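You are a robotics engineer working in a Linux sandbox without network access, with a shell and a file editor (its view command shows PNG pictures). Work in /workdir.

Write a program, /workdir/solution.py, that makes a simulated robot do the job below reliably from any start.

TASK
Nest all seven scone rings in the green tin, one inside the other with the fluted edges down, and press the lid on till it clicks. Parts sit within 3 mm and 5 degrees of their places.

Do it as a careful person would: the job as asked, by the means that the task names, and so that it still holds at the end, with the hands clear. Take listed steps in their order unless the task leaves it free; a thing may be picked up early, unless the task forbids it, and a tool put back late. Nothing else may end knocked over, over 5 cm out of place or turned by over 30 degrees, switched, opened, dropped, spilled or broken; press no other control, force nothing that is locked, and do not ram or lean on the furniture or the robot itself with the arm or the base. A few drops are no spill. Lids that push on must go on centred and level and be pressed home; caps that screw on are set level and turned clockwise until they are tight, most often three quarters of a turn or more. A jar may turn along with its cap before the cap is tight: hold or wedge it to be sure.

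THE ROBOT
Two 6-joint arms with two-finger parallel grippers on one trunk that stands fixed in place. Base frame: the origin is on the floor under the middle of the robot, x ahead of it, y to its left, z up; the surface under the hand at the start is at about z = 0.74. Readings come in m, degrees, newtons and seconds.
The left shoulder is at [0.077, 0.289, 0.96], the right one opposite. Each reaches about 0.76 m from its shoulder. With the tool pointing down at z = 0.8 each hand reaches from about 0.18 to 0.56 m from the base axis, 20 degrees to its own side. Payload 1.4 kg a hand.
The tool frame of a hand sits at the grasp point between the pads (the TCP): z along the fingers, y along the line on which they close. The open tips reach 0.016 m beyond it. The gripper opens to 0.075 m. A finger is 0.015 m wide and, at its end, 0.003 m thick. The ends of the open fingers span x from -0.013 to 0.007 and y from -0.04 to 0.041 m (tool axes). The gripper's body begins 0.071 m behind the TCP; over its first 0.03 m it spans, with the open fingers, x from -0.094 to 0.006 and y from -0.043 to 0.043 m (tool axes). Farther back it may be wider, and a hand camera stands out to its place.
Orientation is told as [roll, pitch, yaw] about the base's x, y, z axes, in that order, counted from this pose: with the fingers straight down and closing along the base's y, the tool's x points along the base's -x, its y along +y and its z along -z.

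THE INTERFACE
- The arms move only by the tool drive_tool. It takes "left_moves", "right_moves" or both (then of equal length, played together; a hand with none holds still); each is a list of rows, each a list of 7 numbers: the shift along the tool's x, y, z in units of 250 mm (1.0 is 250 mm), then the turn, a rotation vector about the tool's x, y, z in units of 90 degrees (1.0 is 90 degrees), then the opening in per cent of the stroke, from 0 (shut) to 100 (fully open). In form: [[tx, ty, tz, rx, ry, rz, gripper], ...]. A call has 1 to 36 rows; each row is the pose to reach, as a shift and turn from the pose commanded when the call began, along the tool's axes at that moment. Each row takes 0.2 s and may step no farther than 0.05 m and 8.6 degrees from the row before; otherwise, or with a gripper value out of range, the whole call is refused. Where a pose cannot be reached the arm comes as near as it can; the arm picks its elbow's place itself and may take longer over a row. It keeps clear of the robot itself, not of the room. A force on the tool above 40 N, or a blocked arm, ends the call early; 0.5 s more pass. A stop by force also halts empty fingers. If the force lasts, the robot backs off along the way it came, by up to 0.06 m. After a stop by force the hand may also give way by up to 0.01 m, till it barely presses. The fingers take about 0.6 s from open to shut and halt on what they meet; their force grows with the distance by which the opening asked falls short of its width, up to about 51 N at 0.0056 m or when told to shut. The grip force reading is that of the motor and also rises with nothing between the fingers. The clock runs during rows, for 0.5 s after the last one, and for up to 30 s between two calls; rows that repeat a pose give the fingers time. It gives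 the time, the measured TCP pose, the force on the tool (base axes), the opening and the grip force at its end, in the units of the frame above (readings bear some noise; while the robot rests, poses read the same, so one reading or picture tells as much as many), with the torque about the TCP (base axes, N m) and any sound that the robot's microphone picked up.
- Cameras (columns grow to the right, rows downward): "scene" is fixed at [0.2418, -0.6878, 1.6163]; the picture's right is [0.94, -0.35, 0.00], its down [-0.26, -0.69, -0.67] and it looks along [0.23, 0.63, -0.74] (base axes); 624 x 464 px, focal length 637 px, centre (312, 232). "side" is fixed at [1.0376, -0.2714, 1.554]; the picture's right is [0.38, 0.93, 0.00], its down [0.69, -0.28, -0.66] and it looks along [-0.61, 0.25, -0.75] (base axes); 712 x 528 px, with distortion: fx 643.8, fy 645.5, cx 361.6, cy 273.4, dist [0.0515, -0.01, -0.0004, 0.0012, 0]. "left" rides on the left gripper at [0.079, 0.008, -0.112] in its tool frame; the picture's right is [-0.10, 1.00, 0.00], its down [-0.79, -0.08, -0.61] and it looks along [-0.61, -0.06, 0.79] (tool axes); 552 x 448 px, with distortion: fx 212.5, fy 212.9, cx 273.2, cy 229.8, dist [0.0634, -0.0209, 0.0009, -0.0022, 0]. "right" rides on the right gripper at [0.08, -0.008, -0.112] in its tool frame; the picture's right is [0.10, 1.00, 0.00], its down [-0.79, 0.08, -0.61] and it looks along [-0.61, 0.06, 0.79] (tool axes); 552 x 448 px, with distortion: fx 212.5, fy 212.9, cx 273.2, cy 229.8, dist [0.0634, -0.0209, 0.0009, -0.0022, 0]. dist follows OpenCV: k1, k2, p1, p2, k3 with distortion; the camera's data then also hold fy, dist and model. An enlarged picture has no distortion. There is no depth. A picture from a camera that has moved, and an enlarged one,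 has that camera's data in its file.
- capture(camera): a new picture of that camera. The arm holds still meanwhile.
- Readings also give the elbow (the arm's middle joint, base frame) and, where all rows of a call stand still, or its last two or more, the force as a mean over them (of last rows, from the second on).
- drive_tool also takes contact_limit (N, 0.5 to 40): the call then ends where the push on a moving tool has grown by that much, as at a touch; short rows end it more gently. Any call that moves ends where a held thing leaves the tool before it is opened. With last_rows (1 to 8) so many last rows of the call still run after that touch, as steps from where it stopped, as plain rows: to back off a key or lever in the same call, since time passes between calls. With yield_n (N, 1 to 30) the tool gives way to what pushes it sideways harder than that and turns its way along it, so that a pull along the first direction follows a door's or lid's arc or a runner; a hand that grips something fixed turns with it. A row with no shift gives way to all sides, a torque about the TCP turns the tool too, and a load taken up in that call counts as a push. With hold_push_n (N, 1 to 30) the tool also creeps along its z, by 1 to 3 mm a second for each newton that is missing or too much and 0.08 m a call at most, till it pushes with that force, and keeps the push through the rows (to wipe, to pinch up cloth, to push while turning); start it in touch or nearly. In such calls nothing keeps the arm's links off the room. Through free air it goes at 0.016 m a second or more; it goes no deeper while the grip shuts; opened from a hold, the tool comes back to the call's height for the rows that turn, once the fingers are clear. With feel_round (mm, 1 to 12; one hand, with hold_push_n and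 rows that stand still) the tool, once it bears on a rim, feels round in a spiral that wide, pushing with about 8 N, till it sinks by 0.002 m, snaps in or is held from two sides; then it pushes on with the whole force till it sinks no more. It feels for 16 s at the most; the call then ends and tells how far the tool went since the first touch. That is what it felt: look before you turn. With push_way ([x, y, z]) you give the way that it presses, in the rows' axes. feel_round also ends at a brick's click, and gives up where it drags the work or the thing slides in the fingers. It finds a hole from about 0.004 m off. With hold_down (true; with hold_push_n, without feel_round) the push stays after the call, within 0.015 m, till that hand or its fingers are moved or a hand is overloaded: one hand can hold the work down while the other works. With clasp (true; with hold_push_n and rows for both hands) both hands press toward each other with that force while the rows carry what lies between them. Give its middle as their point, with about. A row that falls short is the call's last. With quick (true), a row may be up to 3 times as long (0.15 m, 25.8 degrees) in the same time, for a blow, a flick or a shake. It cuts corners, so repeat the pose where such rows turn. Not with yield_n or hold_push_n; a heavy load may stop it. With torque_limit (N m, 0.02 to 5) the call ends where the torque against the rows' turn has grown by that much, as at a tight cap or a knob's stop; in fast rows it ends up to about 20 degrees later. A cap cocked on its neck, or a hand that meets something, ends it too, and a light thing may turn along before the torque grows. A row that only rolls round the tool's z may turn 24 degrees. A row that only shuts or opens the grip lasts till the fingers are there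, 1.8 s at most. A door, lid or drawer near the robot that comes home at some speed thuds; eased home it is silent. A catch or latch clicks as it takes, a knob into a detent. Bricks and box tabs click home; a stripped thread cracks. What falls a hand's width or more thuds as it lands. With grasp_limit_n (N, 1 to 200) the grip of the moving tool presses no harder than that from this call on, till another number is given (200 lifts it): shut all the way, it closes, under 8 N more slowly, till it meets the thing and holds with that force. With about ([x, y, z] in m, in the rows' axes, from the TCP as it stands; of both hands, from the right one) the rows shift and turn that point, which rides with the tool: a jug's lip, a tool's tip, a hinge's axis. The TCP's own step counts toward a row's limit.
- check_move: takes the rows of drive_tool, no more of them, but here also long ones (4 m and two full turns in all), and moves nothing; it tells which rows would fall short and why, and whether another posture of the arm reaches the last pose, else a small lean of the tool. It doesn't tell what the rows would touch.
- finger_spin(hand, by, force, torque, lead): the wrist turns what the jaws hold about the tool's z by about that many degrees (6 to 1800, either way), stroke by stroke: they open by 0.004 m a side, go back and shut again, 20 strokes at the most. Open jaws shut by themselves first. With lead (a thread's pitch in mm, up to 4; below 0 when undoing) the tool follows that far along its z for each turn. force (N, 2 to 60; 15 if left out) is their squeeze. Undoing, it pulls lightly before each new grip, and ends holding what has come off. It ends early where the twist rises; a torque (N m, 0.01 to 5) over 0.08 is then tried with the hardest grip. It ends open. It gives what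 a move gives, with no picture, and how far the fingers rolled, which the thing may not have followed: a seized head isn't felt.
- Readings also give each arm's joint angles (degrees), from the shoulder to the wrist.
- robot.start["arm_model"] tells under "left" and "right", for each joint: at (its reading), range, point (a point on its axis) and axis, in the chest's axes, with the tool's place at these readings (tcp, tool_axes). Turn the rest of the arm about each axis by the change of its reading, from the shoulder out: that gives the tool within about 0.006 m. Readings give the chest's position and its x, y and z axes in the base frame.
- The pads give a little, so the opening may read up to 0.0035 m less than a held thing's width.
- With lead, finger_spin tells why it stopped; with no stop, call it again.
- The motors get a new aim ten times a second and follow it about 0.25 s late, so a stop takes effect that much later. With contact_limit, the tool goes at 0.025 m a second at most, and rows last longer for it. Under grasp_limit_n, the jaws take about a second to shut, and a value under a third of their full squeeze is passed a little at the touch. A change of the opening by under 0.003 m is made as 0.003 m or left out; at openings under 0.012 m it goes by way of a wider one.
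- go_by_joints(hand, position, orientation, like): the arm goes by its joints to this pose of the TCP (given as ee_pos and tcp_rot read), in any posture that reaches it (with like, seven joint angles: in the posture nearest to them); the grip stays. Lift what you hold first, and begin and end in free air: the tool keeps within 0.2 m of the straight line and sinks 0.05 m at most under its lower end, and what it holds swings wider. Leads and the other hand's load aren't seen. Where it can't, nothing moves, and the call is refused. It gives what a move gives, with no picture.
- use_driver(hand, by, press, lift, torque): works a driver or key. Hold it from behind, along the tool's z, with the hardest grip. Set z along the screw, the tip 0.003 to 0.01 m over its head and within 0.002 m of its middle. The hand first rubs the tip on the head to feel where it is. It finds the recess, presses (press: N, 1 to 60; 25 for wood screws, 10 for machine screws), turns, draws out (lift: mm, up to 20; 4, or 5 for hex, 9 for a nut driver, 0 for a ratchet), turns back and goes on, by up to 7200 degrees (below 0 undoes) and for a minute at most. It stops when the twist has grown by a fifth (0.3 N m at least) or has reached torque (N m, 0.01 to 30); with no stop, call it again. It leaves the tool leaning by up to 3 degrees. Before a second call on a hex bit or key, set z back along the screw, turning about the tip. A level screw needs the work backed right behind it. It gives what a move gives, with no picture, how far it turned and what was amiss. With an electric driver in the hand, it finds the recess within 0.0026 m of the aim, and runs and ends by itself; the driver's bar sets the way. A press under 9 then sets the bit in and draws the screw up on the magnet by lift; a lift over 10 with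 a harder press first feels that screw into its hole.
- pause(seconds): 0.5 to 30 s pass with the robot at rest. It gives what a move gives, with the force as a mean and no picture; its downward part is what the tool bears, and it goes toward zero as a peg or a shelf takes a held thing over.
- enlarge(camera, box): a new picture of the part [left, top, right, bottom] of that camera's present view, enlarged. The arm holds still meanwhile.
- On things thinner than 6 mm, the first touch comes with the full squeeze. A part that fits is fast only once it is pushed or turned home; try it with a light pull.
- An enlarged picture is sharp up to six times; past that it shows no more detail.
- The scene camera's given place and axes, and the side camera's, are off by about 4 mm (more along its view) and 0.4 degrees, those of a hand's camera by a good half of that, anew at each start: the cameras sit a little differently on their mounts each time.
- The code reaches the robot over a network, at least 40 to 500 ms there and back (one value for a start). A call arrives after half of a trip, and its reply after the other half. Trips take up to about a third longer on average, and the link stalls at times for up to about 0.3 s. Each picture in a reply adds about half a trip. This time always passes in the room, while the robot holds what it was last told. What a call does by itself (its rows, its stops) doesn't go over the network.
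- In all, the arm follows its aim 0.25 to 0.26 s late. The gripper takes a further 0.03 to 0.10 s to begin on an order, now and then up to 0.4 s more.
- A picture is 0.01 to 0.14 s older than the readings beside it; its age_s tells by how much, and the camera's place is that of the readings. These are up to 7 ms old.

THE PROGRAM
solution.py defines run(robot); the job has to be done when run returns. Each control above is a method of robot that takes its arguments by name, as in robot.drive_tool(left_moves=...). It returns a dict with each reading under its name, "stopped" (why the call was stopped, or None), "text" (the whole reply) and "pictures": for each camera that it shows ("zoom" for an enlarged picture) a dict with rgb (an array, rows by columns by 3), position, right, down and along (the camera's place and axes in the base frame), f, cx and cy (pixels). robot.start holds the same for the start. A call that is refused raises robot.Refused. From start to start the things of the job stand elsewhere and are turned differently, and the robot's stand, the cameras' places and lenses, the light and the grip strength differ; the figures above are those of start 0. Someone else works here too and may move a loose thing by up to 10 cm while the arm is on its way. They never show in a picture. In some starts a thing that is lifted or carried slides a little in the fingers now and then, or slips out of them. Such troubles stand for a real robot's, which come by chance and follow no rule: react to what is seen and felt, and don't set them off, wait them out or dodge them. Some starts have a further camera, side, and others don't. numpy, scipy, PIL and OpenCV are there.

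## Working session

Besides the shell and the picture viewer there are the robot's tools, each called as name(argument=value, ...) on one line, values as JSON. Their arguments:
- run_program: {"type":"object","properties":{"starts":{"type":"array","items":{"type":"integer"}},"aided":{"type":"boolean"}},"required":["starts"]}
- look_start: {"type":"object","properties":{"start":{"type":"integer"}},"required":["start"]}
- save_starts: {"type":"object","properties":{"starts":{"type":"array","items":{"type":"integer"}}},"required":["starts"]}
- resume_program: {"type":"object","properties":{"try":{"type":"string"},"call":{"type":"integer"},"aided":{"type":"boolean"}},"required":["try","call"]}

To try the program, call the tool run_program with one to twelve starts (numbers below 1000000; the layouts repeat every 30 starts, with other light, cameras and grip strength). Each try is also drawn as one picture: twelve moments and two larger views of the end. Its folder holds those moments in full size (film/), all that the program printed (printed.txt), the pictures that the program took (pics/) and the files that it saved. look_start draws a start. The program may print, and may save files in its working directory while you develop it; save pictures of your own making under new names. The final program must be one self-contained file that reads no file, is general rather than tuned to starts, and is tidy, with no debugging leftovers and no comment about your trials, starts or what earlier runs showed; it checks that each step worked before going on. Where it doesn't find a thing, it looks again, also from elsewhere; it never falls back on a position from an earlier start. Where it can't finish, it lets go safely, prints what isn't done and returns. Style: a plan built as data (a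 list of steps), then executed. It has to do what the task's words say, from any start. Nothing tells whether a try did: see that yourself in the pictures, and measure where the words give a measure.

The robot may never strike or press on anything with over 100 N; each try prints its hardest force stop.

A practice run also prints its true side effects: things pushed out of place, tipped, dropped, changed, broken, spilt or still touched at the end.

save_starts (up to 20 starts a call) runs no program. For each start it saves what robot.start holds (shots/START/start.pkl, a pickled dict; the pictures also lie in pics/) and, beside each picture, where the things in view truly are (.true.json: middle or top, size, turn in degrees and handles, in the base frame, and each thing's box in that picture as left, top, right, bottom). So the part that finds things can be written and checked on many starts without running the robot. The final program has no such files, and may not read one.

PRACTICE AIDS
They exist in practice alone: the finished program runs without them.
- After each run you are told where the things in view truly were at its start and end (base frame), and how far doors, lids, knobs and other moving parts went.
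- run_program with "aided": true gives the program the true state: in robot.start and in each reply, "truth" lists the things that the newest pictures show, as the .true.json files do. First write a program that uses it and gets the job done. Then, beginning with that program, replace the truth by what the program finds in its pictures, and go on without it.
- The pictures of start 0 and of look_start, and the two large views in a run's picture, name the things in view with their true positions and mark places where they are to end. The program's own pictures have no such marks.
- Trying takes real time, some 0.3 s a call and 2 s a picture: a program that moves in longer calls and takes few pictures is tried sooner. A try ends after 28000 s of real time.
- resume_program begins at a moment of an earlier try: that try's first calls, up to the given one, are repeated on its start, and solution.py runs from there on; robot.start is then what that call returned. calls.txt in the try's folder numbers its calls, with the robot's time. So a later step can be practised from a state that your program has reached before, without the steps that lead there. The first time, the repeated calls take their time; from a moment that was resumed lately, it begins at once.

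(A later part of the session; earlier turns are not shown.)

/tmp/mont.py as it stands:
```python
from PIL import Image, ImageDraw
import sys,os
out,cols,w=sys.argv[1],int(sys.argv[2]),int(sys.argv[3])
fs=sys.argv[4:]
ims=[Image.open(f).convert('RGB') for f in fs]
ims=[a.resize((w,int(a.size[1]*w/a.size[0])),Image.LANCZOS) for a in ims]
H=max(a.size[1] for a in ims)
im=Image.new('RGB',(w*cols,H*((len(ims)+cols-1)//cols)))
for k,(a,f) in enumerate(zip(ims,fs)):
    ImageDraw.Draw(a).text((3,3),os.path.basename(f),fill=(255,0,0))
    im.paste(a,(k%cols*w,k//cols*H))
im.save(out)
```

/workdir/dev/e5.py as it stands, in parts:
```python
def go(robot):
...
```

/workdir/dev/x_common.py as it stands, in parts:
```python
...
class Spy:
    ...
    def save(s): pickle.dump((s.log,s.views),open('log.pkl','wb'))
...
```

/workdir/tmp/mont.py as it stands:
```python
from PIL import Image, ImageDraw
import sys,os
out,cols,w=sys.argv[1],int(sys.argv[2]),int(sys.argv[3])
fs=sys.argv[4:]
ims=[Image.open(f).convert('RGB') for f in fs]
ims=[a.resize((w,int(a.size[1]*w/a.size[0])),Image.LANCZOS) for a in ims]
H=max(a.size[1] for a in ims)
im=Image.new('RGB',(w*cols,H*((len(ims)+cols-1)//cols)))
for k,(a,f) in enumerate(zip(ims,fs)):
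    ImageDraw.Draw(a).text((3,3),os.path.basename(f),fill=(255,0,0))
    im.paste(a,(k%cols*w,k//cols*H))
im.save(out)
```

run_program(starts=[28,15,1,2], aided=true)

```text
start 28: the program crashed; ended at 0 s after 0 calls; force stops 0; side effects: none; picture: runs/010_start28/film.png
truly, at the start (base frame, m): green ring tin middle [0.316, 0.404, 0.76], turned 24.0 degrees; fluted scone ring middle [0.321, 0.184, 0.756], turned -87.0 degrees; fluted scone ring middle [0.41, 0.307, 0.756], turned -89.0 degrees; fluted scone ring middle [0.534, -0.027, 0.756], turned 32.0 degrees; fluted scone ring middle [0.426, 0.468, 0.756], turned 33.0 degrees; fluted scone ring middle [0.485, 0.363, 0.756], turned -130.0 degrees; fluted scone ring middle [0.472, 0.101, 0.756], turned 19.0 degrees; fluted scone ring middle [0.581, 0.22, 0.756], turned 136.0 degrees; green tin lid middle [0.29, 0.652, 0.757], turned -52.0 degrees; leaflet middle [0.65, 0.473, 0.873], turned -45.0 degrees
truly, at the end (base frame, m): green ring tin middle [0.316, 0.404, 0.76], turned 24.0 degrees; fluted scone ring middle [0.321, 0.184, 0.756], turned -87.0 degrees; fluted scone ring middle [0.41, 0.307, 0.756], turned -89.0 degrees; fluted scone ring middle [0.534, -0.027, 0.756], turned 32.0 degrees; fluted scone ring middle [0.426, 0.468, 0.756], turned 33.0 degrees; fluted scone ring middle [0.485, 0.363, 0.756], turned -130.0 degrees; fluted scone ring middle [0.472, 0.101, 0.756], turned 19.0 degrees; fluted scone ring middle [0.581, 0.22, 0.756], turned 136.0 degrees; green tin lid middle [0.29, 0.652, 0.757], turned -52.0 degrees; leaflet middle [0.65, 0.473, 0.873], turned -45.0 degrees
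Traceback (most recent call last):
KeyError: 'run'

start 15: the program crashed; ended at 0 s after 0 calls; force stops 0; side effects: none; picture: runs/010_start15/film.png
truly, at the start (base frame, m): green ring tin middle [0.495, -0.06, 0.76], turned -173.0 degrees; fluted scone ring middle [0.322, -0.025, 0.756], turned -63.0 degrees; fluted scone ring middle [0.517, 0.061, 0.756], turned 11.0 degrees; fluted scone ring middle [0.383, -0.303, 0.756], turned 15.0 degrees; fluted scone ring middle [0.429, 0.167, 0.756], turned -126.0 degrees; fluted scone ring middle [0.602, 0.064, 0.756], turned 160.0 degrees; fluted scone ring middle [0.324, 0.097, 0.756], turned 6.0 degrees; fluted scone ring middle [0.563, -0.195, 0.756], turned -14.0 degrees; green tin lid middle [0.6, 0.216, 0.757], turned -94.0 degrees; black pivot nut middle [0.421, -0.682, 0.797], turned -90.0 degrees; spare oven door middle [0.497, -0.573, 0.78], turned -90.0 degrees; brass keeper nut middle [0.389, -0.732, 0.8], turned -90.0 degrees; latch keeper middle [0.421, -0.732, 0.784], turned -90.0 degrees; brass keeper nut middle [0.453, -0.732, 0.8], turned -90.0 degrees; new latch middle [0.421, -0.738, 0.799], turned -90.0 degrees
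truly, at the end (base frame, m): green ring tin middle [0.495, -0.06, 0.76], turned -173.0 degrees; fluted scone ring middle [0.322, -0.025, 0.756], turned -63.0 degrees; fluted scone ring middle [0.517, 0.061, 0.756], turned 11.0 degrees; fluted scone ring middle [0.383, -0.303, 0.756], turned 15.0 degrees; fluted scone ring middle [0.429, 0.167, 0.756], turned -126.0 degrees; fluted scone ring middle [0.602, 0.064, 0.756], turned 160.0 degrees; fluted scone ring middle [0.324, 0.097, 0.756], turned 6.0 degrees; fluted scone ring middle [0.563, -0.195, 0.756], turned -14.0 degrees; green tin lid middle [0.6, 0.216, 0.757], turned -94.0 degrees; black pivot nut middle [0.421, -0.682, 0.797], turned -90.0 degrees; spare oven door middle [0.497, -0.573, 0.78], turned -90.0 degrees; brass keeper nut middle [0.389, -0.732, 0.8], turned -90.0 degrees; latch keeper middle [0.421, -0.732, 0.784], turned -90.0 degrees; brass keeper nut middle [0.453, -0.732, 0.8], turned -90.0 degrees; new latch middle [0.421, -0.738, 0.799], turned -90.0 degrees
Traceback (most recent call last):
KeyError: 'run'

start 1: the program crashed; ended at 0 s after 0 calls; force stops 0; side effects: none; picture: runs/010_start1/film.png
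truly, at the start (base frame, m): green ring tin middle [0.539, -0.062, 0.76], turned 87.0 degrees; fluted scone ring middle [0.65, 0.04, 0.756], turned 180.0 degrees; fluted scone ring middle [0.438, -0.012, 0.756], turned -142.0 degrees; fluted scone ring middle [0.434, -0.134, 0.756], turned -96.0 degrees; fluted scone ring middle [0.376, 0.145, 0.756], turned -150.0 degrees; fluted scone ring middle [0.331, -0.256, 0.756], turned 57.0 degrees; fluted scone ring middle [0.52, 0.1, 0.756], turned -75.0 degrees; fluted scone ring middle [0.549, -0.255, 0.756], turned -122.0 degrees; green tin lid middle [0.584, 0.239, 0.757], turned -170.0 degrees; spare oven door middle [0.497, -0.623, 0.78], turned -90.0 degrees; black pivot nut middle [0.421, -0.732, 0.797], turned -90.0 degrees; brass keeper nut middle [0.389, -0.782, 0.8], turned -90.0 degrees; latch keeper middle [0.421, -0.782, 0.784], turned -90.0 degrees; brass keeper nut middle [0.453, -0.782, 0.8], turned -90.0 degrees; new latch middle [0.421, -0.788, 0.799], turned -90.0 degrees
truly, at the end (base frame, m): green ring tin middle [0.539, -0.062, 0.76], turned 87.0 degrees; fluted scone ring middle [0.65, 0.04, 0.756], turned 180.0 degrees; fluted scone ring middle [0.438, -0.012, 0.756], turned -142.0 degrees; fluted scone ring middle [0.434, -0.134, 0.756], turned -96.0 degrees; fluted scone ring middle [0.376, 0.145, 0.756], turned -150.0 degrees; fluted scone ring middle [0.331, -0.256, 0.756], turned 57.0 degrees; fluted scone ring middle [0.52, 0.1, 0.756], turned -75.0 degrees; fluted scone ring middle [0.549, -0.255, 0.756], turned -122.0 degrees; green tin lid middle [0.584, 0.239, 0.757], turned -170.0 degrees; spare oven door middle [0.497, -0.623, 0.78], turned -90.0 degrees; black pivot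 nut middle [0.421, -0.732, 0.797], turned -90.0 degrees; brass keeper nut middle [0.389, -0.782, 0.8], turned -90.0 degrees; latch keeper middle [0.421, -0.782, 0.784], turned -90.0 degrees; brass keeper nut middle [0.453, -0.782, 0.8], turned -90.0 degrees; new latch middle [0.421, -0.788, 0.799], turned -90.0 degrees
Traceback (most recent call last):
KeyError: 'run'

start 2: the program crashed; ended at 0 s after 0 calls; force stops 0; side effects: none; picture: runs/010_start2/film.png
truly, at the start (base frame, m): green ring tin middle [0.436, 0.119, 0.76], turned 123.0 degrees; fluted scone ring middle [0.575, -0.231, 0.756], turned -167.0 degrees; fluted scone ring middle [0.24, -0.094, 0.756], turned -165.0 degrees; fluted scone ring middle [0.602, -0.042, 0.756], turned -41.0 degrees; fluted scone ring middle [0.445, 0.271, 0.756], turned 151.0 degrees; fluted scone ring middle [0.364, -0.031, 0.756], turned -175.0 degrees; fluted scone ring middle [0.605, 0.11, 0.756], turned 145.0 degrees; fluted scone ring middle [0.466, -0.202, 0.756], turned -63.0 degrees; green tin lid middle [0.597, 0.265, 0.757], turned 31.0 degrees; spare oven door middle [0.497, -0.573, 0.78], turned -90.0 degrees; black pivot nut middle [0.421, -0.682, 0.797], turned -90.0 degrees; brass keeper nut middle [0.389, -0.732, 0.8], turned -90.0 degrees; latch keeper middle [0.421, -0.732, 0.784], turned -90.0 degrees; brass keeper nut middle [0.453, -0.732, 0.8], turned -90.0 degrees; new latch middle [0.421, -0.738, 0.799], turned -90.0 degrees
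truly, at the end (base frame, m): green ring tin middle [0.436, 0.119, 0.76], turned 123.0 degrees; fluted scone ring middle [0.575, -0.231, 0.756], turned -167.0 degrees; fluted scone ring middle [0.24, -0.094, 0.756], turned -165.0 degrees; fluted scone ring middle [0.602, -0.042, 0.756], turned -41.0 degrees; fluted scone ring middle [0.445, 0.271, 0.756], turned 151.0 degrees; fluted scone ring middle [0.364, -0.031, 0.756], turned -175.0 degrees; fluted scone ring middle [0.605, 0.11, 0.756], turned 145.0 degrees; fluted scone ring middle [0.466, -0.202, 0.756], turned -63.0 degrees; green tin lid middle [0.597, 0.265, 0.757], turned 31.0 degrees; spare oven door middle [0.497, -0.573, 0.78], turned -90.0 degrees; black pivot nut middle [0.421, -0.682, 0.797], turned -90.0 degrees; brass keeper nut middle [0.389, -0.732, 0.8], turned -90.0 degrees; latch keeper middle [0.421, -0.732, 0.784], turned -90.0 degrees; brass keeper nut middle [0.453, -0.732, 0.8], turned -90.0 degrees; new latch middle [0.421, -0.738, 0.799], turned -90.0 degrees
Traceback (most recent call last):
KeyError: 'run'
```

```bash
cd /workdir && cat >> dev/x_common.py <<'E'
def run(robot):
    robot=Spy(robot)
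    try: go(robot)
    finally: robot.save()
E
cat src/[123]0*.py dev/x_common.py dev/e5.py > solution.py
```

```text
(no output)
```

run_program(starts=[28,15,1,2], aided=true)

```text
start 28: the program ran to its end; ended at 237 s after 199 calls; force stops 0; side effects: none; picture: runs/011_start28/film.png
truly, at the start (base frame, m): green ring tin middle [0.316, 0.404, 0.76], turned 24.0 degrees; fluted scone ring middle [0.321, 0.184, 0.756], turned -87.0 degrees; fluted scone ring middle [0.41, 0.307, 0.756], turned -89.0 degrees; fluted scone ring middle [0.534, -0.027, 0.756], turned 32.0 degrees; fluted scone ring middle [0.426, 0.468, 0.756], turned 33.0 degrees; fluted scone ring middle [0.485, 0.363, 0.756], turned -130.0 degrees; fluted scone ring middle [0.472, 0.101, 0.756], turned 19.0 degrees; fluted scone ring middle [0.581, 0.22, 0.756], turned 136.0 degrees; green tin lid middle [0.29, 0.652, 0.757], turned -52.0 degrees; leaflet middle [0.65, 0.473, 0.873], turned -45.0 degrees
truly, at the end (base frame, m): green ring tin middle [0.316, 0.404, 0.76], turned 24.0 degrees; fluted scone ring middle [0.334, 0.086, 0.756], turned -80.0 degrees; fluted scone ring middle [0.423, 0.307, 0.756], turned -89.0 degrees; fluted scone ring middle [0.532, -0.025, 0.756], turned 44.0 degrees; fluted scone ring middle [0.427, 0.468, 0.756], turned 35.0 degrees; fluted scone ring middle [0.482, 0.361, 0.756], turned -129.0 degrees; fluted scone ring middle [0.468, 0.102, 0.756], turned 20.0 degrees; fluted scone ring middle [0.581, 0.221, 0.756], turned 136.0 degrees; green tin lid middle [0.29, 0.652, 0.757], turned -52.0 degrees; leaflet middle [0.65, 0.473, 0.873], turned -45.0 degrees; spare oven door middle [0.827, -0.124, 0.78], turned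 -45.0 degrees
mount [2.3 0.3 0.3] [-0. -0.  0.] [np.float64(0.33), np.float64(0.26), np.float32(0.04), np.float32(0.19), np.float64(0.37), np.float64(0.46), np.float64(0.43), np.float32(0.13), np.float32(0.19), np.float64(0.2)]
cal 3.06 [ 0.2  1.7 -1.8  2.   0.9 -1.7] [-0.1  0.1 -0.1] [-0. -0. -0.]
cal 3.56 [ 0.3  1.8 -2.5  2.6  0.7 -1.7] [ 0.3 -0.9  2.1] [-0.1  0.3 -0. ]
cal 1.86 [ 0.1  1.9 -2.6  2.7  0.8 -1.8] [ 1.   1.6 -0.2] [0.3 0.1 0.1]
30 out lean 0 e [-0.3 -0.  -7.4] gripshift [ 2. -7.  0.] 0 gap 0.0 0.0 None | [-2  4 20] t0 [ 0  4 63] t0 [-85 -32  61] t0 [ 12 102  62] t0 [ 2  2 62] t0 | drop [0. 0. 0.] 0 0
40 out lean 0 e [ 0.6 -0.2  0.9] gripshift [ 1. -1.  0.] 0 gap 0.0388 0.0388 None | [ 0 -1  1] t0 [1 1 1] t0 [ 1 -3  2] t0 [1 3 2] t0 [1 0 1] t1 | drop [ 12.   1. -11.] 1 0
50 out lean 27 e [ 0.9 -0.3 -0.4] gripshift [0. 0. 0.] 0 gap 0.0482 0.0478 None | [1 0 1] t1 [ 1 -1  1] t1 [ 3 -3  1] t1 [0 1 2] t0 [-1 -2  1] t0 | drop [ 0.  3. -8.] 1 0
60 out lean 0 e [-0.9 -0.3 -1.4] gripshift [0. 0. 0.] 0 gap 0.0582 0.0582 None | [-1 -1  1] t0 [ 0 -1  1] t0 [ 1 -2  2] t1 [2 1 2] t1 [ 0 -1  1] t0 | drop [ 2.  0. -8.] 0 0
70 wall lean 0 e [-0.5  0.   0.1] gripshift [0. 0. 0.] 1 gap 0.0018 0.0018 None | [-1  0  0] t1 [0 0 0] t1 [ 1 -1  1] t2 [2 2 2] t1 [0 0 0] t1 | drop [ -1.  -1. -11.] 1 0
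70 in lean 0 e [ 1.6 -0.   0.5] gripshift [1. 0. 0.] 0 gap 0.0445 0.0448 None | [0 1 1] t0 [0 0 1] t0 [ 2 -1  2] t1 [3 2 2] t0 [ 0 -1  1] t1 | drop [0. 0. 0.] 0 0
80 wall lean 0 e [-2.3  0.7 -2.4] gripshift [1. 1. 1.] 2 gap 0.0016 0.0016 None | [-1  0  1] t2 [-2  0  1] t1 [ 2 -1  2] t2 [0 1 1] t1 [-2 -1  1] t1 | drop [ -2.   2. -10.] 1 0
80 in lean 0 e [-0.3 -0.5  0.1] gripshift [0. 0. 0.] 0 gap 0.0578 0.0578 None | [0 0 0] t1 [ 0 -1  1] t0 [ 3 -1  2] t1 [0 1 1] t1 [0 0 0] t1 | drop [ 0. -1. -2.] 0 0
90 wall lean 15 e [-0.8 -1.  -1.6] gripshift [0. 2. 1.] 2 gap 0.0007 0.0006 None | [1 0 0] t2 [0 0 1] t2 [ 2 -1  0] t2 [2 1 0] t2 [1 0 0] t2 | drop [  0.   0. -14.] 2 0
90 in lean 15 e [-0.4 -0.7 -2.2] gripshift [0. 0. 1.] 1 gap 0.0715 0.0714 None | [-1  1  1] t1 [0 1 2] t1 [ 3 -1  2] t1 [2 2 2] t1 [0 0 0] t0 | drop [0. 0. 0.] 0 0

start 15: the program ran to its end; ended at 164 s after 145 calls; force stops 0; side effects: none; picture: runs/011_start15/film.png
truly, at the start (base frame, m): green ring tin middle [0.495, -0.06, 0.76], turned -173.0 degrees; fluted scone ring middle [0.322, -0.025, 0.756], turned -63.0 degrees; fluted scone ring middle [0.517, 0.061, 0.756], turned 11.0 degrees; fluted scone ring middle [0.383, -0.303, 0.756], turned 15.0 degrees; fluted scone ring middle [0.429, 0.167, 0.756], turned -126.0 degrees; fluted scone ring middle [0.602, 0.064, 0.756], turned 160.0 degrees; fluted scone ring middle [0.324, 0.097, 0.756], turned 6.0 degrees; fluted scone ring middle [0.563, -0.195, 0.756], turned -14.0 degrees; green tin lid middle [0.6, 0.216, 0.757], turned -94.0 degrees; black pivot nut middle [0.421, -0.682, 0.797], turned -90.0 degrees; spare oven door middle [0.497, -0.573, 0.78], turned -90.0 degrees; brass keeper nut middle [0.389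, -0.732, 0.8], turned -90.0 degrees; latch keeper middle [0.421, -0.732, 0.784], turned -90.0 degrees; brass keeper nut middle [0.453, -0.732, 0.8], turned -90.0 degrees; new latch middle [0.421, -0.738, 0.799], turned -90.0 degrees
truly, at the end (base frame, m): green ring tin middle [0.495, -0.06, 0.76], turned -173.0 degrees; fluted scone ring middle [0.322, -0.024, 0.756], turned -64.0 degrees; fluted scone ring middle [0.517, 0.061, 0.756], turned 11.0 degrees; fluted scone ring middle [0.383, -0.303, 0.756], turned 15.0 degrees; fluted scone ring middle [0.431, 0.171, 0.756], turned -125.0 degrees; fluted scone ring middle [0.597, 0.058, 0.756], turned 157.0 degrees; fluted scone ring middle [0.328, 0.096, 0.756], turned 5.0 degrees; fluted scone ring middle [0.563, -0.195, 0.756], turned -14.0 degrees; green tin lid middle [0.6, 0.216, 0.757], turned -94.0 degrees; spare oven door middle [0.497, -0.573, 0.78], turned -90.0 degrees; black pivot nut middle [0.421, -0.682, 0.797], turned -90.0 degrees; brass keeper nut middle [0.389, -0.732, 0.8], turned -90.0 degrees; latch keeper middle [0.421, -0.732, 0.784], turned -90.0 degrees; brass keeper nut middle [0.453, -0.732, 0.8], turned -90.0 degrees
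mount [ 8.3  2.4 -5.2] [-0.1  0.   0. ] [np.float64(0.52), np.float64(0.51), np.float32(0.16), np.float32(0.25), np.float64(0.49), np.float64(0.5), np.float64(0.53), np.float32(0.16), np.float32(0.21), np.float64(0.36)]
cal 3.08 [-0.  -1.4  1.3 -1.4 -0.1  2.7] [-0.  -0.1  0. ] [0. 0. 0.]
cal 2.42 [-0.1 -1.3  1.4 -1.5 -0.3  2.2] [ 0.   0.3 -0.5] [-0.1  0.1 -0.3]
cal 3.21 [-0.  -1.2  1.4 -1.6 -0.3  2.3] [-0.4 -0.3 -1.6] [0.1 0.  0. ]
30 out lean 0 e [ 0.6 -0.2  1.1] gripshift [-1.  0.  0.] 0 gap 0.0282 0.0282 None | [0 0 0] t1 [-2 -2  1] t0 [-3 -2 -3] t1 [-1 -1  3] t0 [-2 -2  0] t1 | drop [  1.   1. -13.] 0 0
40 out lean 15 e [-0.7  0.   0.2] gripshift [1. 0. 0.] 0 gap 0.0384 0.0384 None | [0 2 1] t1 [0 1 0] t1 [-2 -1 -2] t1 [0 1 0] t0 [0 0 0] t0 | drop [  0.   0. -11.] 0 0
60 out lean 0 e [-0.4 -0.5  0.5] gripshift [0. 1. 0.] 0 gap 0.0586 0.0586 None | [-1  1  0] t0 [-2  0  0] t0 [-2  0 -2] t1 [-1  0  0] t0 [-1  0  0] t0 | drop [  1.   3. -12.] 0 0
70 wall lean 30 e [-0.7 -0.3  1.3] gripshift [-1.  2.  1.] 2 gap 0.0018 0.0018 None | [ 0 -1  1] t2 [0 0 1] t2 [-4 -3  0] t1 [-2 -1  1] t1 [-1 -2  0] t1 | drop [ -3.  -5. -14.] 1 0
70 in lean 30 e [ 1.1  0.1 -1.1] gripshift [0. 0. 0.] 0 gap 0.0488 0.0488 None | [0 0 0] t1 [ 0 -1  0] t1 [-4 -4 -1] t1 [-2  0  1] t1 [-1  0 -1] t1 | drop [0. 0. 0.] 1 0
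80 wall lean 0 e [ 1.  -0.5  0.1] gripshift [0. 1. 0.] 0 gap 0.0018 0.0018 None | [-1  1 -1] t0 [-1 -1 -1] t0 [ 0 -1 -3] t0 [ 0 -2  1] t0 [ 0  0 -1] t1 | drop [  3.   0. -11.] 0 0
80 in lean 0 e [ 1.6 -0.3  0.3] gripshift [-1.  0.  0.] 1 gap 0.0554 0.0554 None | [-1  0  0] t0 [-1  0 -1] t1 [-1 -2 -4] t0 [-1 -1  1] t1 [ 0 -1 -1] t0 | drop [ 0.  0. -1.] 0 0

start 1: the program ran to its end; ended at 177 s after 145 calls; force stops 0; side effects: none; picture: runs/011_start1/film.png
truly, at the start (base frame, m): green ring tin middle [0.539, -0.062, 0.76], turned 87.0 degrees; fluted scone ring middle [0.65, 0.04, 0.756], turned 180.0 degrees; fluted scone ring middle [0.438, -0.012, 0.756], turned -142.0 degrees; fluted scone ring middle [0.434, -0.134, 0.756], turned -96.0 degrees; fluted scone ring middle [0.376, 0.145, 0.756], turned -150.0 degrees; fluted scone ring middle [0.331, -0.256, 0.756], turned 57.0 degrees; fluted scone ring middle [0.52, 0.1, 0.756], turned -75.0 degrees; fluted scone ring middle [0.549, -0.255, 0.756], turned -122.0 degrees; green tin lid middle [0.584, 0.239, 0.757], turned -170.0 degrees; spare oven door middle [0.497, -0.623, 0.78], turned -90.0 degrees; black pivot nut middle [0.421, -0.732, 0.797], turned -90.0 degrees; brass keeper nut middle [0.389, -0.782, 0.8], turned -90.0 degrees; latch keeper middle [0.421, -0.782, 0.784], turned -90.0 degrees; brass keeper nut middle [0.453, -0.782, 0.8], turned -90.0 degrees; new latch middle [0.421, -0.788, 0.799], turned -90.0 degrees
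truly, at the end (base frame, m): green ring tin middle [0.539, -0.062, 0.76], turned 87.0 degrees; fluted scone ring middle [0.65, 0.04, 0.756], turned 180.0 degrees; fluted scone ring middle [0.437, -0.007, 0.756], turned -142.0 degrees; fluted scone ring middle [0.424, -0.207, 0.756], turned -102.0 degrees; fluted scone ring middle [0.377, 0.144, 0.756], turned -153.0 degrees; fluted scone ring middle [0.334, -0.264, 0.756], turned 55.0 degrees; fluted scone ring middle [0.52, 0.1, 0.756], turned -75.0 degrees; fluted scone ring middle [0.549, -0.269, 0.756], turned -122.0 degrees; green tin lid middle [0.584, 0.239, 0.757], turned -170.0 degrees; leaflet middle [0.794, -0.075, 0.873], turned -90.0 degrees; spare oven door middle [0.497, -0.623, 0.78], turned -90.0 degrees
mount [ 0.7 -2.8 -0.3] [-0.  0. -0.] [np.float32(0.41), np.float64(0.44), np.float32(0.14), np.float32(0.24), np.float64(0.42), np.float64(0.51), np.float64(0.47), np.float32(0.16), np.float32(0.14), np.float64(0.25)]
cal 2.66 [-0.  -1.7  1.7 -1.8  0.1  1.4] [-0.1  0.  -0.1] [ 0. -0. -0.]
cal 1.45 [-0.2 -2.   2.3 -2.2 -0.3  1.2] [-0.6 -0.5 -0.6] [ 0.4 -0.1 -0. ]
cal 3.14 [-0.1 -1.6  2.1 -2.1 -0.   1.3] [ 0.1  0.3 -1.8] [-0.5  0.1  0. ]
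40 out lean 3 e [1.5 0.1 1.6] gripshift [-1.  1.  0.] 0 gap 0.0389 0.0389 None | [1 1 0] t1 [1 1 1] t0 [1 1 1] t0 [-3  2 -3] t0 [0 0 0] t1 | drop [  0.   4. -12.] 0 0
50 out lean 0 e [-2.3 -1.8 -2.5] gripshift [ 6. -5.  1.] 1 gap 0.0027 0.0027 None | [-1  1  1] t1 [-1  0  0] t1 [0 0 0] t2 [-2  1 -2] t1 [-1  0  0] t1 | drop [ -4.   1. -11.] 1 0
60 out lean 21 e [1.4 0.2 0.7] gripshift [0. 1. 0.] 0 gap 0.0589 0.0589 None | [ 1 -1  0] t1 [1 1 0] t1 [ 1 -2  1] t1 [-5  0 -3] t1 [-1  0 -1] t0 | drop [  0.   0. -10.] 1 0
70 wall lean 0 e [ 0.4 -0.1 -0. ] gripshift [2. 0. 1.] 1 gap 0.0022 0.0022 None | [0 1 0] t1 [ 0  0 -1] t1 [ 0  1 -1] t1 [-1 -2 -2] t1 [ 0 -2 -1] t1 | drop [  1.  -2. -13.] 1 0
70 in lean 0 e [ 0.2 -0.5 -0.2] gripshift [0. 0. 0.] 0 gap 0.045 0.0452 None | [-1  1  0] t0 [ 0  1 -1] t0 [ 0  1 -2] t1 [-1 -1 -3] t0 [-1 -1 -2] t0 | drop [ 0. -1. -1.] 0 0
90 wall lean 9 e [0.7 0.1 0.3] gripshift [ 0. -1.  1.] 2 gap 0.0005 0.0005 None | [0 2 0] t2 [0 2 0] t2 [-3  0 -2] t2 [-3  1 -2] t2 [-1  0 -1] t1 | drop [  1.  -3. -14.] 2 0
90 in lean 9 e [-0.2 -0.1 -0.2] gripshift [0. 0. 1.] 1 gap 0.0686 0.0686 None | [0 2 0] t1 [0 2 1] t1 [-2  0 -1] t1 [-2  2 -1] t1 [0 0 0] t0 | drop [ 0.  0. -1.] 1 0

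start 2: the program ran to its end; ended at 172 s after 127 calls; force stops 0; side effects: none; picture: runs/011_start2/film.png
truly, at the start (base frame, m): green ring tin middle [0.436, 0.119, 0.76], turned 123.0 degrees; fluted scone ring middle [0.575, -0.231, 0.756], turned -167.0 degrees; fluted scone ring middle [0.24, -0.094, 0.756], turned -165.0 degrees; fluted scone ring middle [0.602, -0.042, 0.756], turned -41.0 degrees; fluted scone ring middle [0.445, 0.271, 0.756], turned 151.0 degrees; fluted scone ring middle [0.364, -0.031, 0.756], turned -175.0 degrees; fluted scone ring middle [0.605, 0.11, 0.756], turned 145.0 degrees; fluted scone ring middle [0.466, -0.202, 0.756], turned -63.0 degrees; green tin lid middle [0.597, 0.265, 0.757], turned 31.0 degrees; spare oven door middle [0.497, -0.573, 0.78], turned -90.0 degrees; black pivot nut middle [0.421, -0.682, 0.797], turned -90.0 degrees; brass keeper nut middle [0.389, -0.732, 0.8], turned -90.0 degrees; latch keeper middle [0.421, -0.732, 0.784], turned -90.0 degrees; brass keeper nut middle [0.453, -0.732, 0.8], turned -90.0 degrees; new latch middle [0.421, -0.738, 0.799], turned -90.0 degrees
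truly, at the end (base frame, m): green ring tin middle [0.436, 0.119, 0.76], turned 123.0 degrees; fluted scone ring middle [0.575, -0.231, 0.756], turned -167.0 degrees; fluted scone ring middle [0.336, -0.094, 0.756], turned -149.0 degrees; fluted scone ring middle [0.602, -0.042, 0.756], turned -41.0 degrees; fluted scone ring middle [0.442, 0.274, 0.756], turned 150.0 degrees; fluted scone ring middle [0.365, 0.012, 0.756], turned -169.0 degrees; fluted scone ring middle [0.605, 0.16, 0.756], turned 150.0 degrees; fluted scone ring middle [0.466, -0.202, 0.756], turned -63.0 degrees; green tin lid middle [0.597, 0.272, 0.757], turned 29.0 degrees; leaflet middle [0.794, -0.025, 0.873], turned -90.0 degrees; spare oven door middle [0.497, -0.573, 0.78], turned -90.0 degrees; black pivot nut middle [0.421, -0.682, 0.797], turned -90.0 degrees; brass keeper nut middle [0.389, -0.732, 0.8], turned -90.0 degrees; latch keeper middle [0.421, -0.732, 0.784], turned -90.0 degrees; brass keeper nut middle [0.453, -0.732, 0.8], turned -90.0 degrees
mount [4.  1.7 3.9] [-0. -0.  0.] [np.float64(0.42), np.float64(0.43), np.float32(0.15), np.float32(0.24), np.float64(0.46), np.float32(0.45), np.float64(0.48), np.float32(0.13), np.float32(0.15), np.float64(0.36)]
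cal 1.96 [ 1.2 -1.7  1.2 -1.5  0.4 -2.6] [ 0. -0.  0.] [ 0.  0. -0.]
cal 1.51 [ 0.9 -1.6  1.4 -1.6  0.2 -3. ] [-0.4  1.4 -0.7] [-0.1  0.1 -0.1]
cal 1.67 [ 0.6 -1.4  1.6 -2.  -0.1 -3.4] [ 1.   0.9 -3.6] [-0.5 -0.  -0.2]
40 out lean 0 e [ 1.6 -2.   4.7] gripshift [-7. -3.  4.] 5 gap 0.0082 0.0082 None | [ 2 -2  1] t5 [ 0 -2 -1] t5 [ 0 -1 -2] t6 [-1  2  1] t5 [ 1 -2 -2] t6 | drop [ -6.   8. -28.] 5 0
60 out lean 0 e [0.4 0.7 0.6] gripshift [0. 1. 0.] 0 gap 0.0585 0.0585 None | [ 0 -2  0] t1 [ 0 -1  0] t0 [ 0 -2 -2] t1 [-2 -1 -1] t0 [ 0 -1 -1] t0 | drop [ -3.   1. -12.] 0 0
70 wall lean 0 e [-0.   0.4 -0.4] gripshift [ 3. -4.  1.] 2 gap 0.0023 0.0023 None | [-1 -3 -1] t3 [-2 -3 -1] t2 [-2 -5 -3] t2 [-3  0  1] t1 [ 0 -2 -1] t2 | drop [ -2.   1. -11.] 2 0
70 in lean 0 e [-0.   0.2 -0.3] gripshift [2. 0. 0.] 0 gap 0.0425 0.0429 None | [-1 -2 -1] t1 [-1 -2 -1] t0 [-2 -3 -4] t1 [-2 -1  0] t0 [-1 -2 -1] t1 | drop [ 0.  0. -2.] 0 0
80 wall lean 27 e [-1.3 -1.5  0.1] gripshift [0. 2. 1.] 2 gap 0.0016 0.0016 None | [-1 -2 -1] t2 [-1 -1  0] t2 [-4 -2 -2] t2 [-3  0  0] t2 [-2 -1  0] t2 | drop [  6.  -2. -16.] 2 0
80 in lean 27 e [ 0.8 -0.3  0.2] gripshift [0. 2. 0.] 0 gap 0.0581 0.0585 None | [ 0 -3  0] t1 [-1 -3  0] t1 [-2 -4 -2] t1 [-3  0  0] t0 [-1 -2 -1] t0 | drop [0. 0. 0.] 0 0
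```

```bash
cd /workdir && cat > tmp/moves.py <<'E'
import pickle,sys,numpy as np
np.set_printoptions(precision=0,suppress=True,linewidth=220)
def things(truth):
    th={}
    for t in truth or []:
        if 'scone ring' in t['name']: th[int(round(max(t['size'][:2])*100))*10]=t
        elif t['name']=='green ring tin': th['tin']=t
        elif t['name']=='green tin lid': th['lid']=t
    return th
for run in sys.argv[1:]:
    log,views=pickle.load(open(run+'/log.pkl','rb')); last={}; print(run); pos={}
    for n,k,kw,r in log:
        th=things(r.get('truth'))
        old=dict(pos)
        for h in ('left','right'):
            if h+'_ee_pos' in r: pos[h]=np.array(r[h+'_ee_pos'])*1000
        for j,t in th.items():
            c=np.array(t['centre'])*1000
            if j in last and np.linalg.norm(c-last[j][1])>5 and c[2]<761 and last[j][1][2]<761:
                print('  ',last[j][0],n,k,r.get('clock'),j,last[j][1],'->',c,'hands',*old.values(),'->',*pos.values())
            last[j]=n,c
E
python tmp/moves.py runs/011_start*
```

```text
runs/011_start1
   30 31 drive_tool 39.5 50 [ 434. -134.  756.] -> [ 417. -187.  756.] hands [271. 361. 979.] [436. -15. 814.] -> [271. 361. 979.] [ 430. -134.  802.]
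   32 33 drive_tool 40.6 50 [ 417. -187.  756.] -> [ 421. -198.  756.] hands [271. 361. 979.] [ 430. -134.  802.] -> [271. 361. 979.] [ 417. -190.  788.]
   36 37 drive_tool 45.0 50 [ 425. -201.  756.] -> [ 431. -206.  757.] hands [271. 361. 979.] [ 419. -187.  780.] -> [271. 361. 979.] [ 418. -188.  777.]
   104 105 drive_tool 128.8 70 [ 336. -259.  756.] -> [ 334. -264.  756.] hands [270. 361. 979.] [ 325. -260.  765.] -> [270. 361. 979.] [ 323. -280.  804.]
   144 145 drive_tool 176.7 90 [ 552. -258.  756.] -> [ 549. -269.  756.] hands [270. 360. 979.] [ 547. -258.  765.] -> [270. 360. 979.] [ 544. -290.  801.]
runs/011_start15
runs/011_start2
   11 12 drive_tool 18.7 40 [240. -94. 756.] -> [303. -93. 756.] hands [400. 106. 877.] [ 272. -362.  980.] -> [241. -88. 802.] [ 272. -362.  980.]
   12 13 enlarge None 40 [303. -93. 756.] -> [333. -92. 756.] hands [241. -88. 802.] [ 272. -362.  980.] -> [241. -88. 802.] [ 272. -362.  980.]
   16 17 drive_tool 23.3 40 [337. -94. 756.] -> [344. -96. 756.] hands [ 322. -101.  788.] [ 272. -362.  980.] -> [318. -94. 770.] [ 272. -362.  980.]
   17 18 drive_tool 24.8 40 [344. -96. 756.] -> [337. -99. 760.] hands [318. -94. 770.] [ 272. -362.  980.] -> [318. -94. 773.] [ 272. -362.  980.]
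   56 57 drive_tool 74.3 70 [364. -31. 756.] -> [367. -35. 757.] hands [386.  -6. 777.] [ 271. -361.  980.] -> [385.  -6. 777.] [ 271. -361.  980.]
   67 68 drive_tool 89.0 70 [365. -33. 756.] -> [367. -19. 756.] hands [386.  -6. 786.] [ 271. -361.  980.] -> [377.  41. 806.] [ 271. -361.  980.]
   86 87 drive_tool 116.8 70 [370. -18. 756.] -> [365.  12. 756.] hands [360. -10. 765.] [ 271. -361.  980.] -> [351.  37. 795.] [ 271. -361.  980.]
   105 106 drive_tool 142.6 80 [611. 111. 756.] -> [609. 124. 756.] hands [614. 150. 788.] [ 271. -361.  980.] -> [596. 206. 805.] [ 271. -361.  980.]
   114 115 drive_tool 158.7 lid [597. 265. 757.] -> [597. 271. 757.] hands [609. 125. 763.] [ 271. -361.  980.] -> [592. 179. 770.] [ 271. -361.  980.]
   124 125 drive_tool 171.2 80 [609. 126. 756.] -> [605. 160. 756.] hands [609. 123. 763.] [ 271. -361.  980.] -> [595. 180. 793.] [ 271. -360.  980.]
runs/011_start28
   10 11 drive_tool 20.6 30 [321. 184. 756.] -> [328. 125. 756.] hands [398.  99. 882.] [ 273. -361.  980.] -> [315. 182. 803.] [ 273. -361.  980.]
   11 12 enlarge None 30 [328. 125. 756.] -> [330. 114. 756.] hands [315. 182. 803.] [ 273. -361.  980.] -> [315. 182. 803.] [ 273. -361.  980.]
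   12 13 drive_tool 21.9 30 [330. 114. 756.] -> [332.  93. 756.] hands [315. 182. 803.] [ 273. -361.  980.] -> [325. 123. 794.] [ 273. -361.  980.]
   16 17 drive_tool 26.3 30 [332.  93. 756.] -> [334.  86. 756.] hands [325. 123. 788.] [ 273. -361.  980.] -> [323. 125. 777.] [ 273. -361.  980.]
```

```bash
cd /workdir && python tmp/mont.py tmp/m.png 4 400 $(ls runs/011_start2/pics/*zoom.png | head -16) ; ls runs/011_start2/pics/*zoom.png | head -16 | tr '\n' ' '
```

```text
runs/011_start2/pics/003_zoom.png runs/011_start2/pics/016_zoom.png runs/011_start2/pics/024_zoom.png runs/011_start2/pics/040_zoom.png runs/011_start2/pics/048_zoom.png runs/011_start2/pics/063_zoom.png runs/011_start2/pics/071_zoom.png runs/011_start2/pics/086_zoom.png runs/011_start2/pics/094_zoom.png runs/011_start2/pics/108_zoom.png runs/011_start2/pics/117_zoom.png runs/011_start2/pics/131_zoom.png runs/011_start2/pics/139_zoom.png 
```

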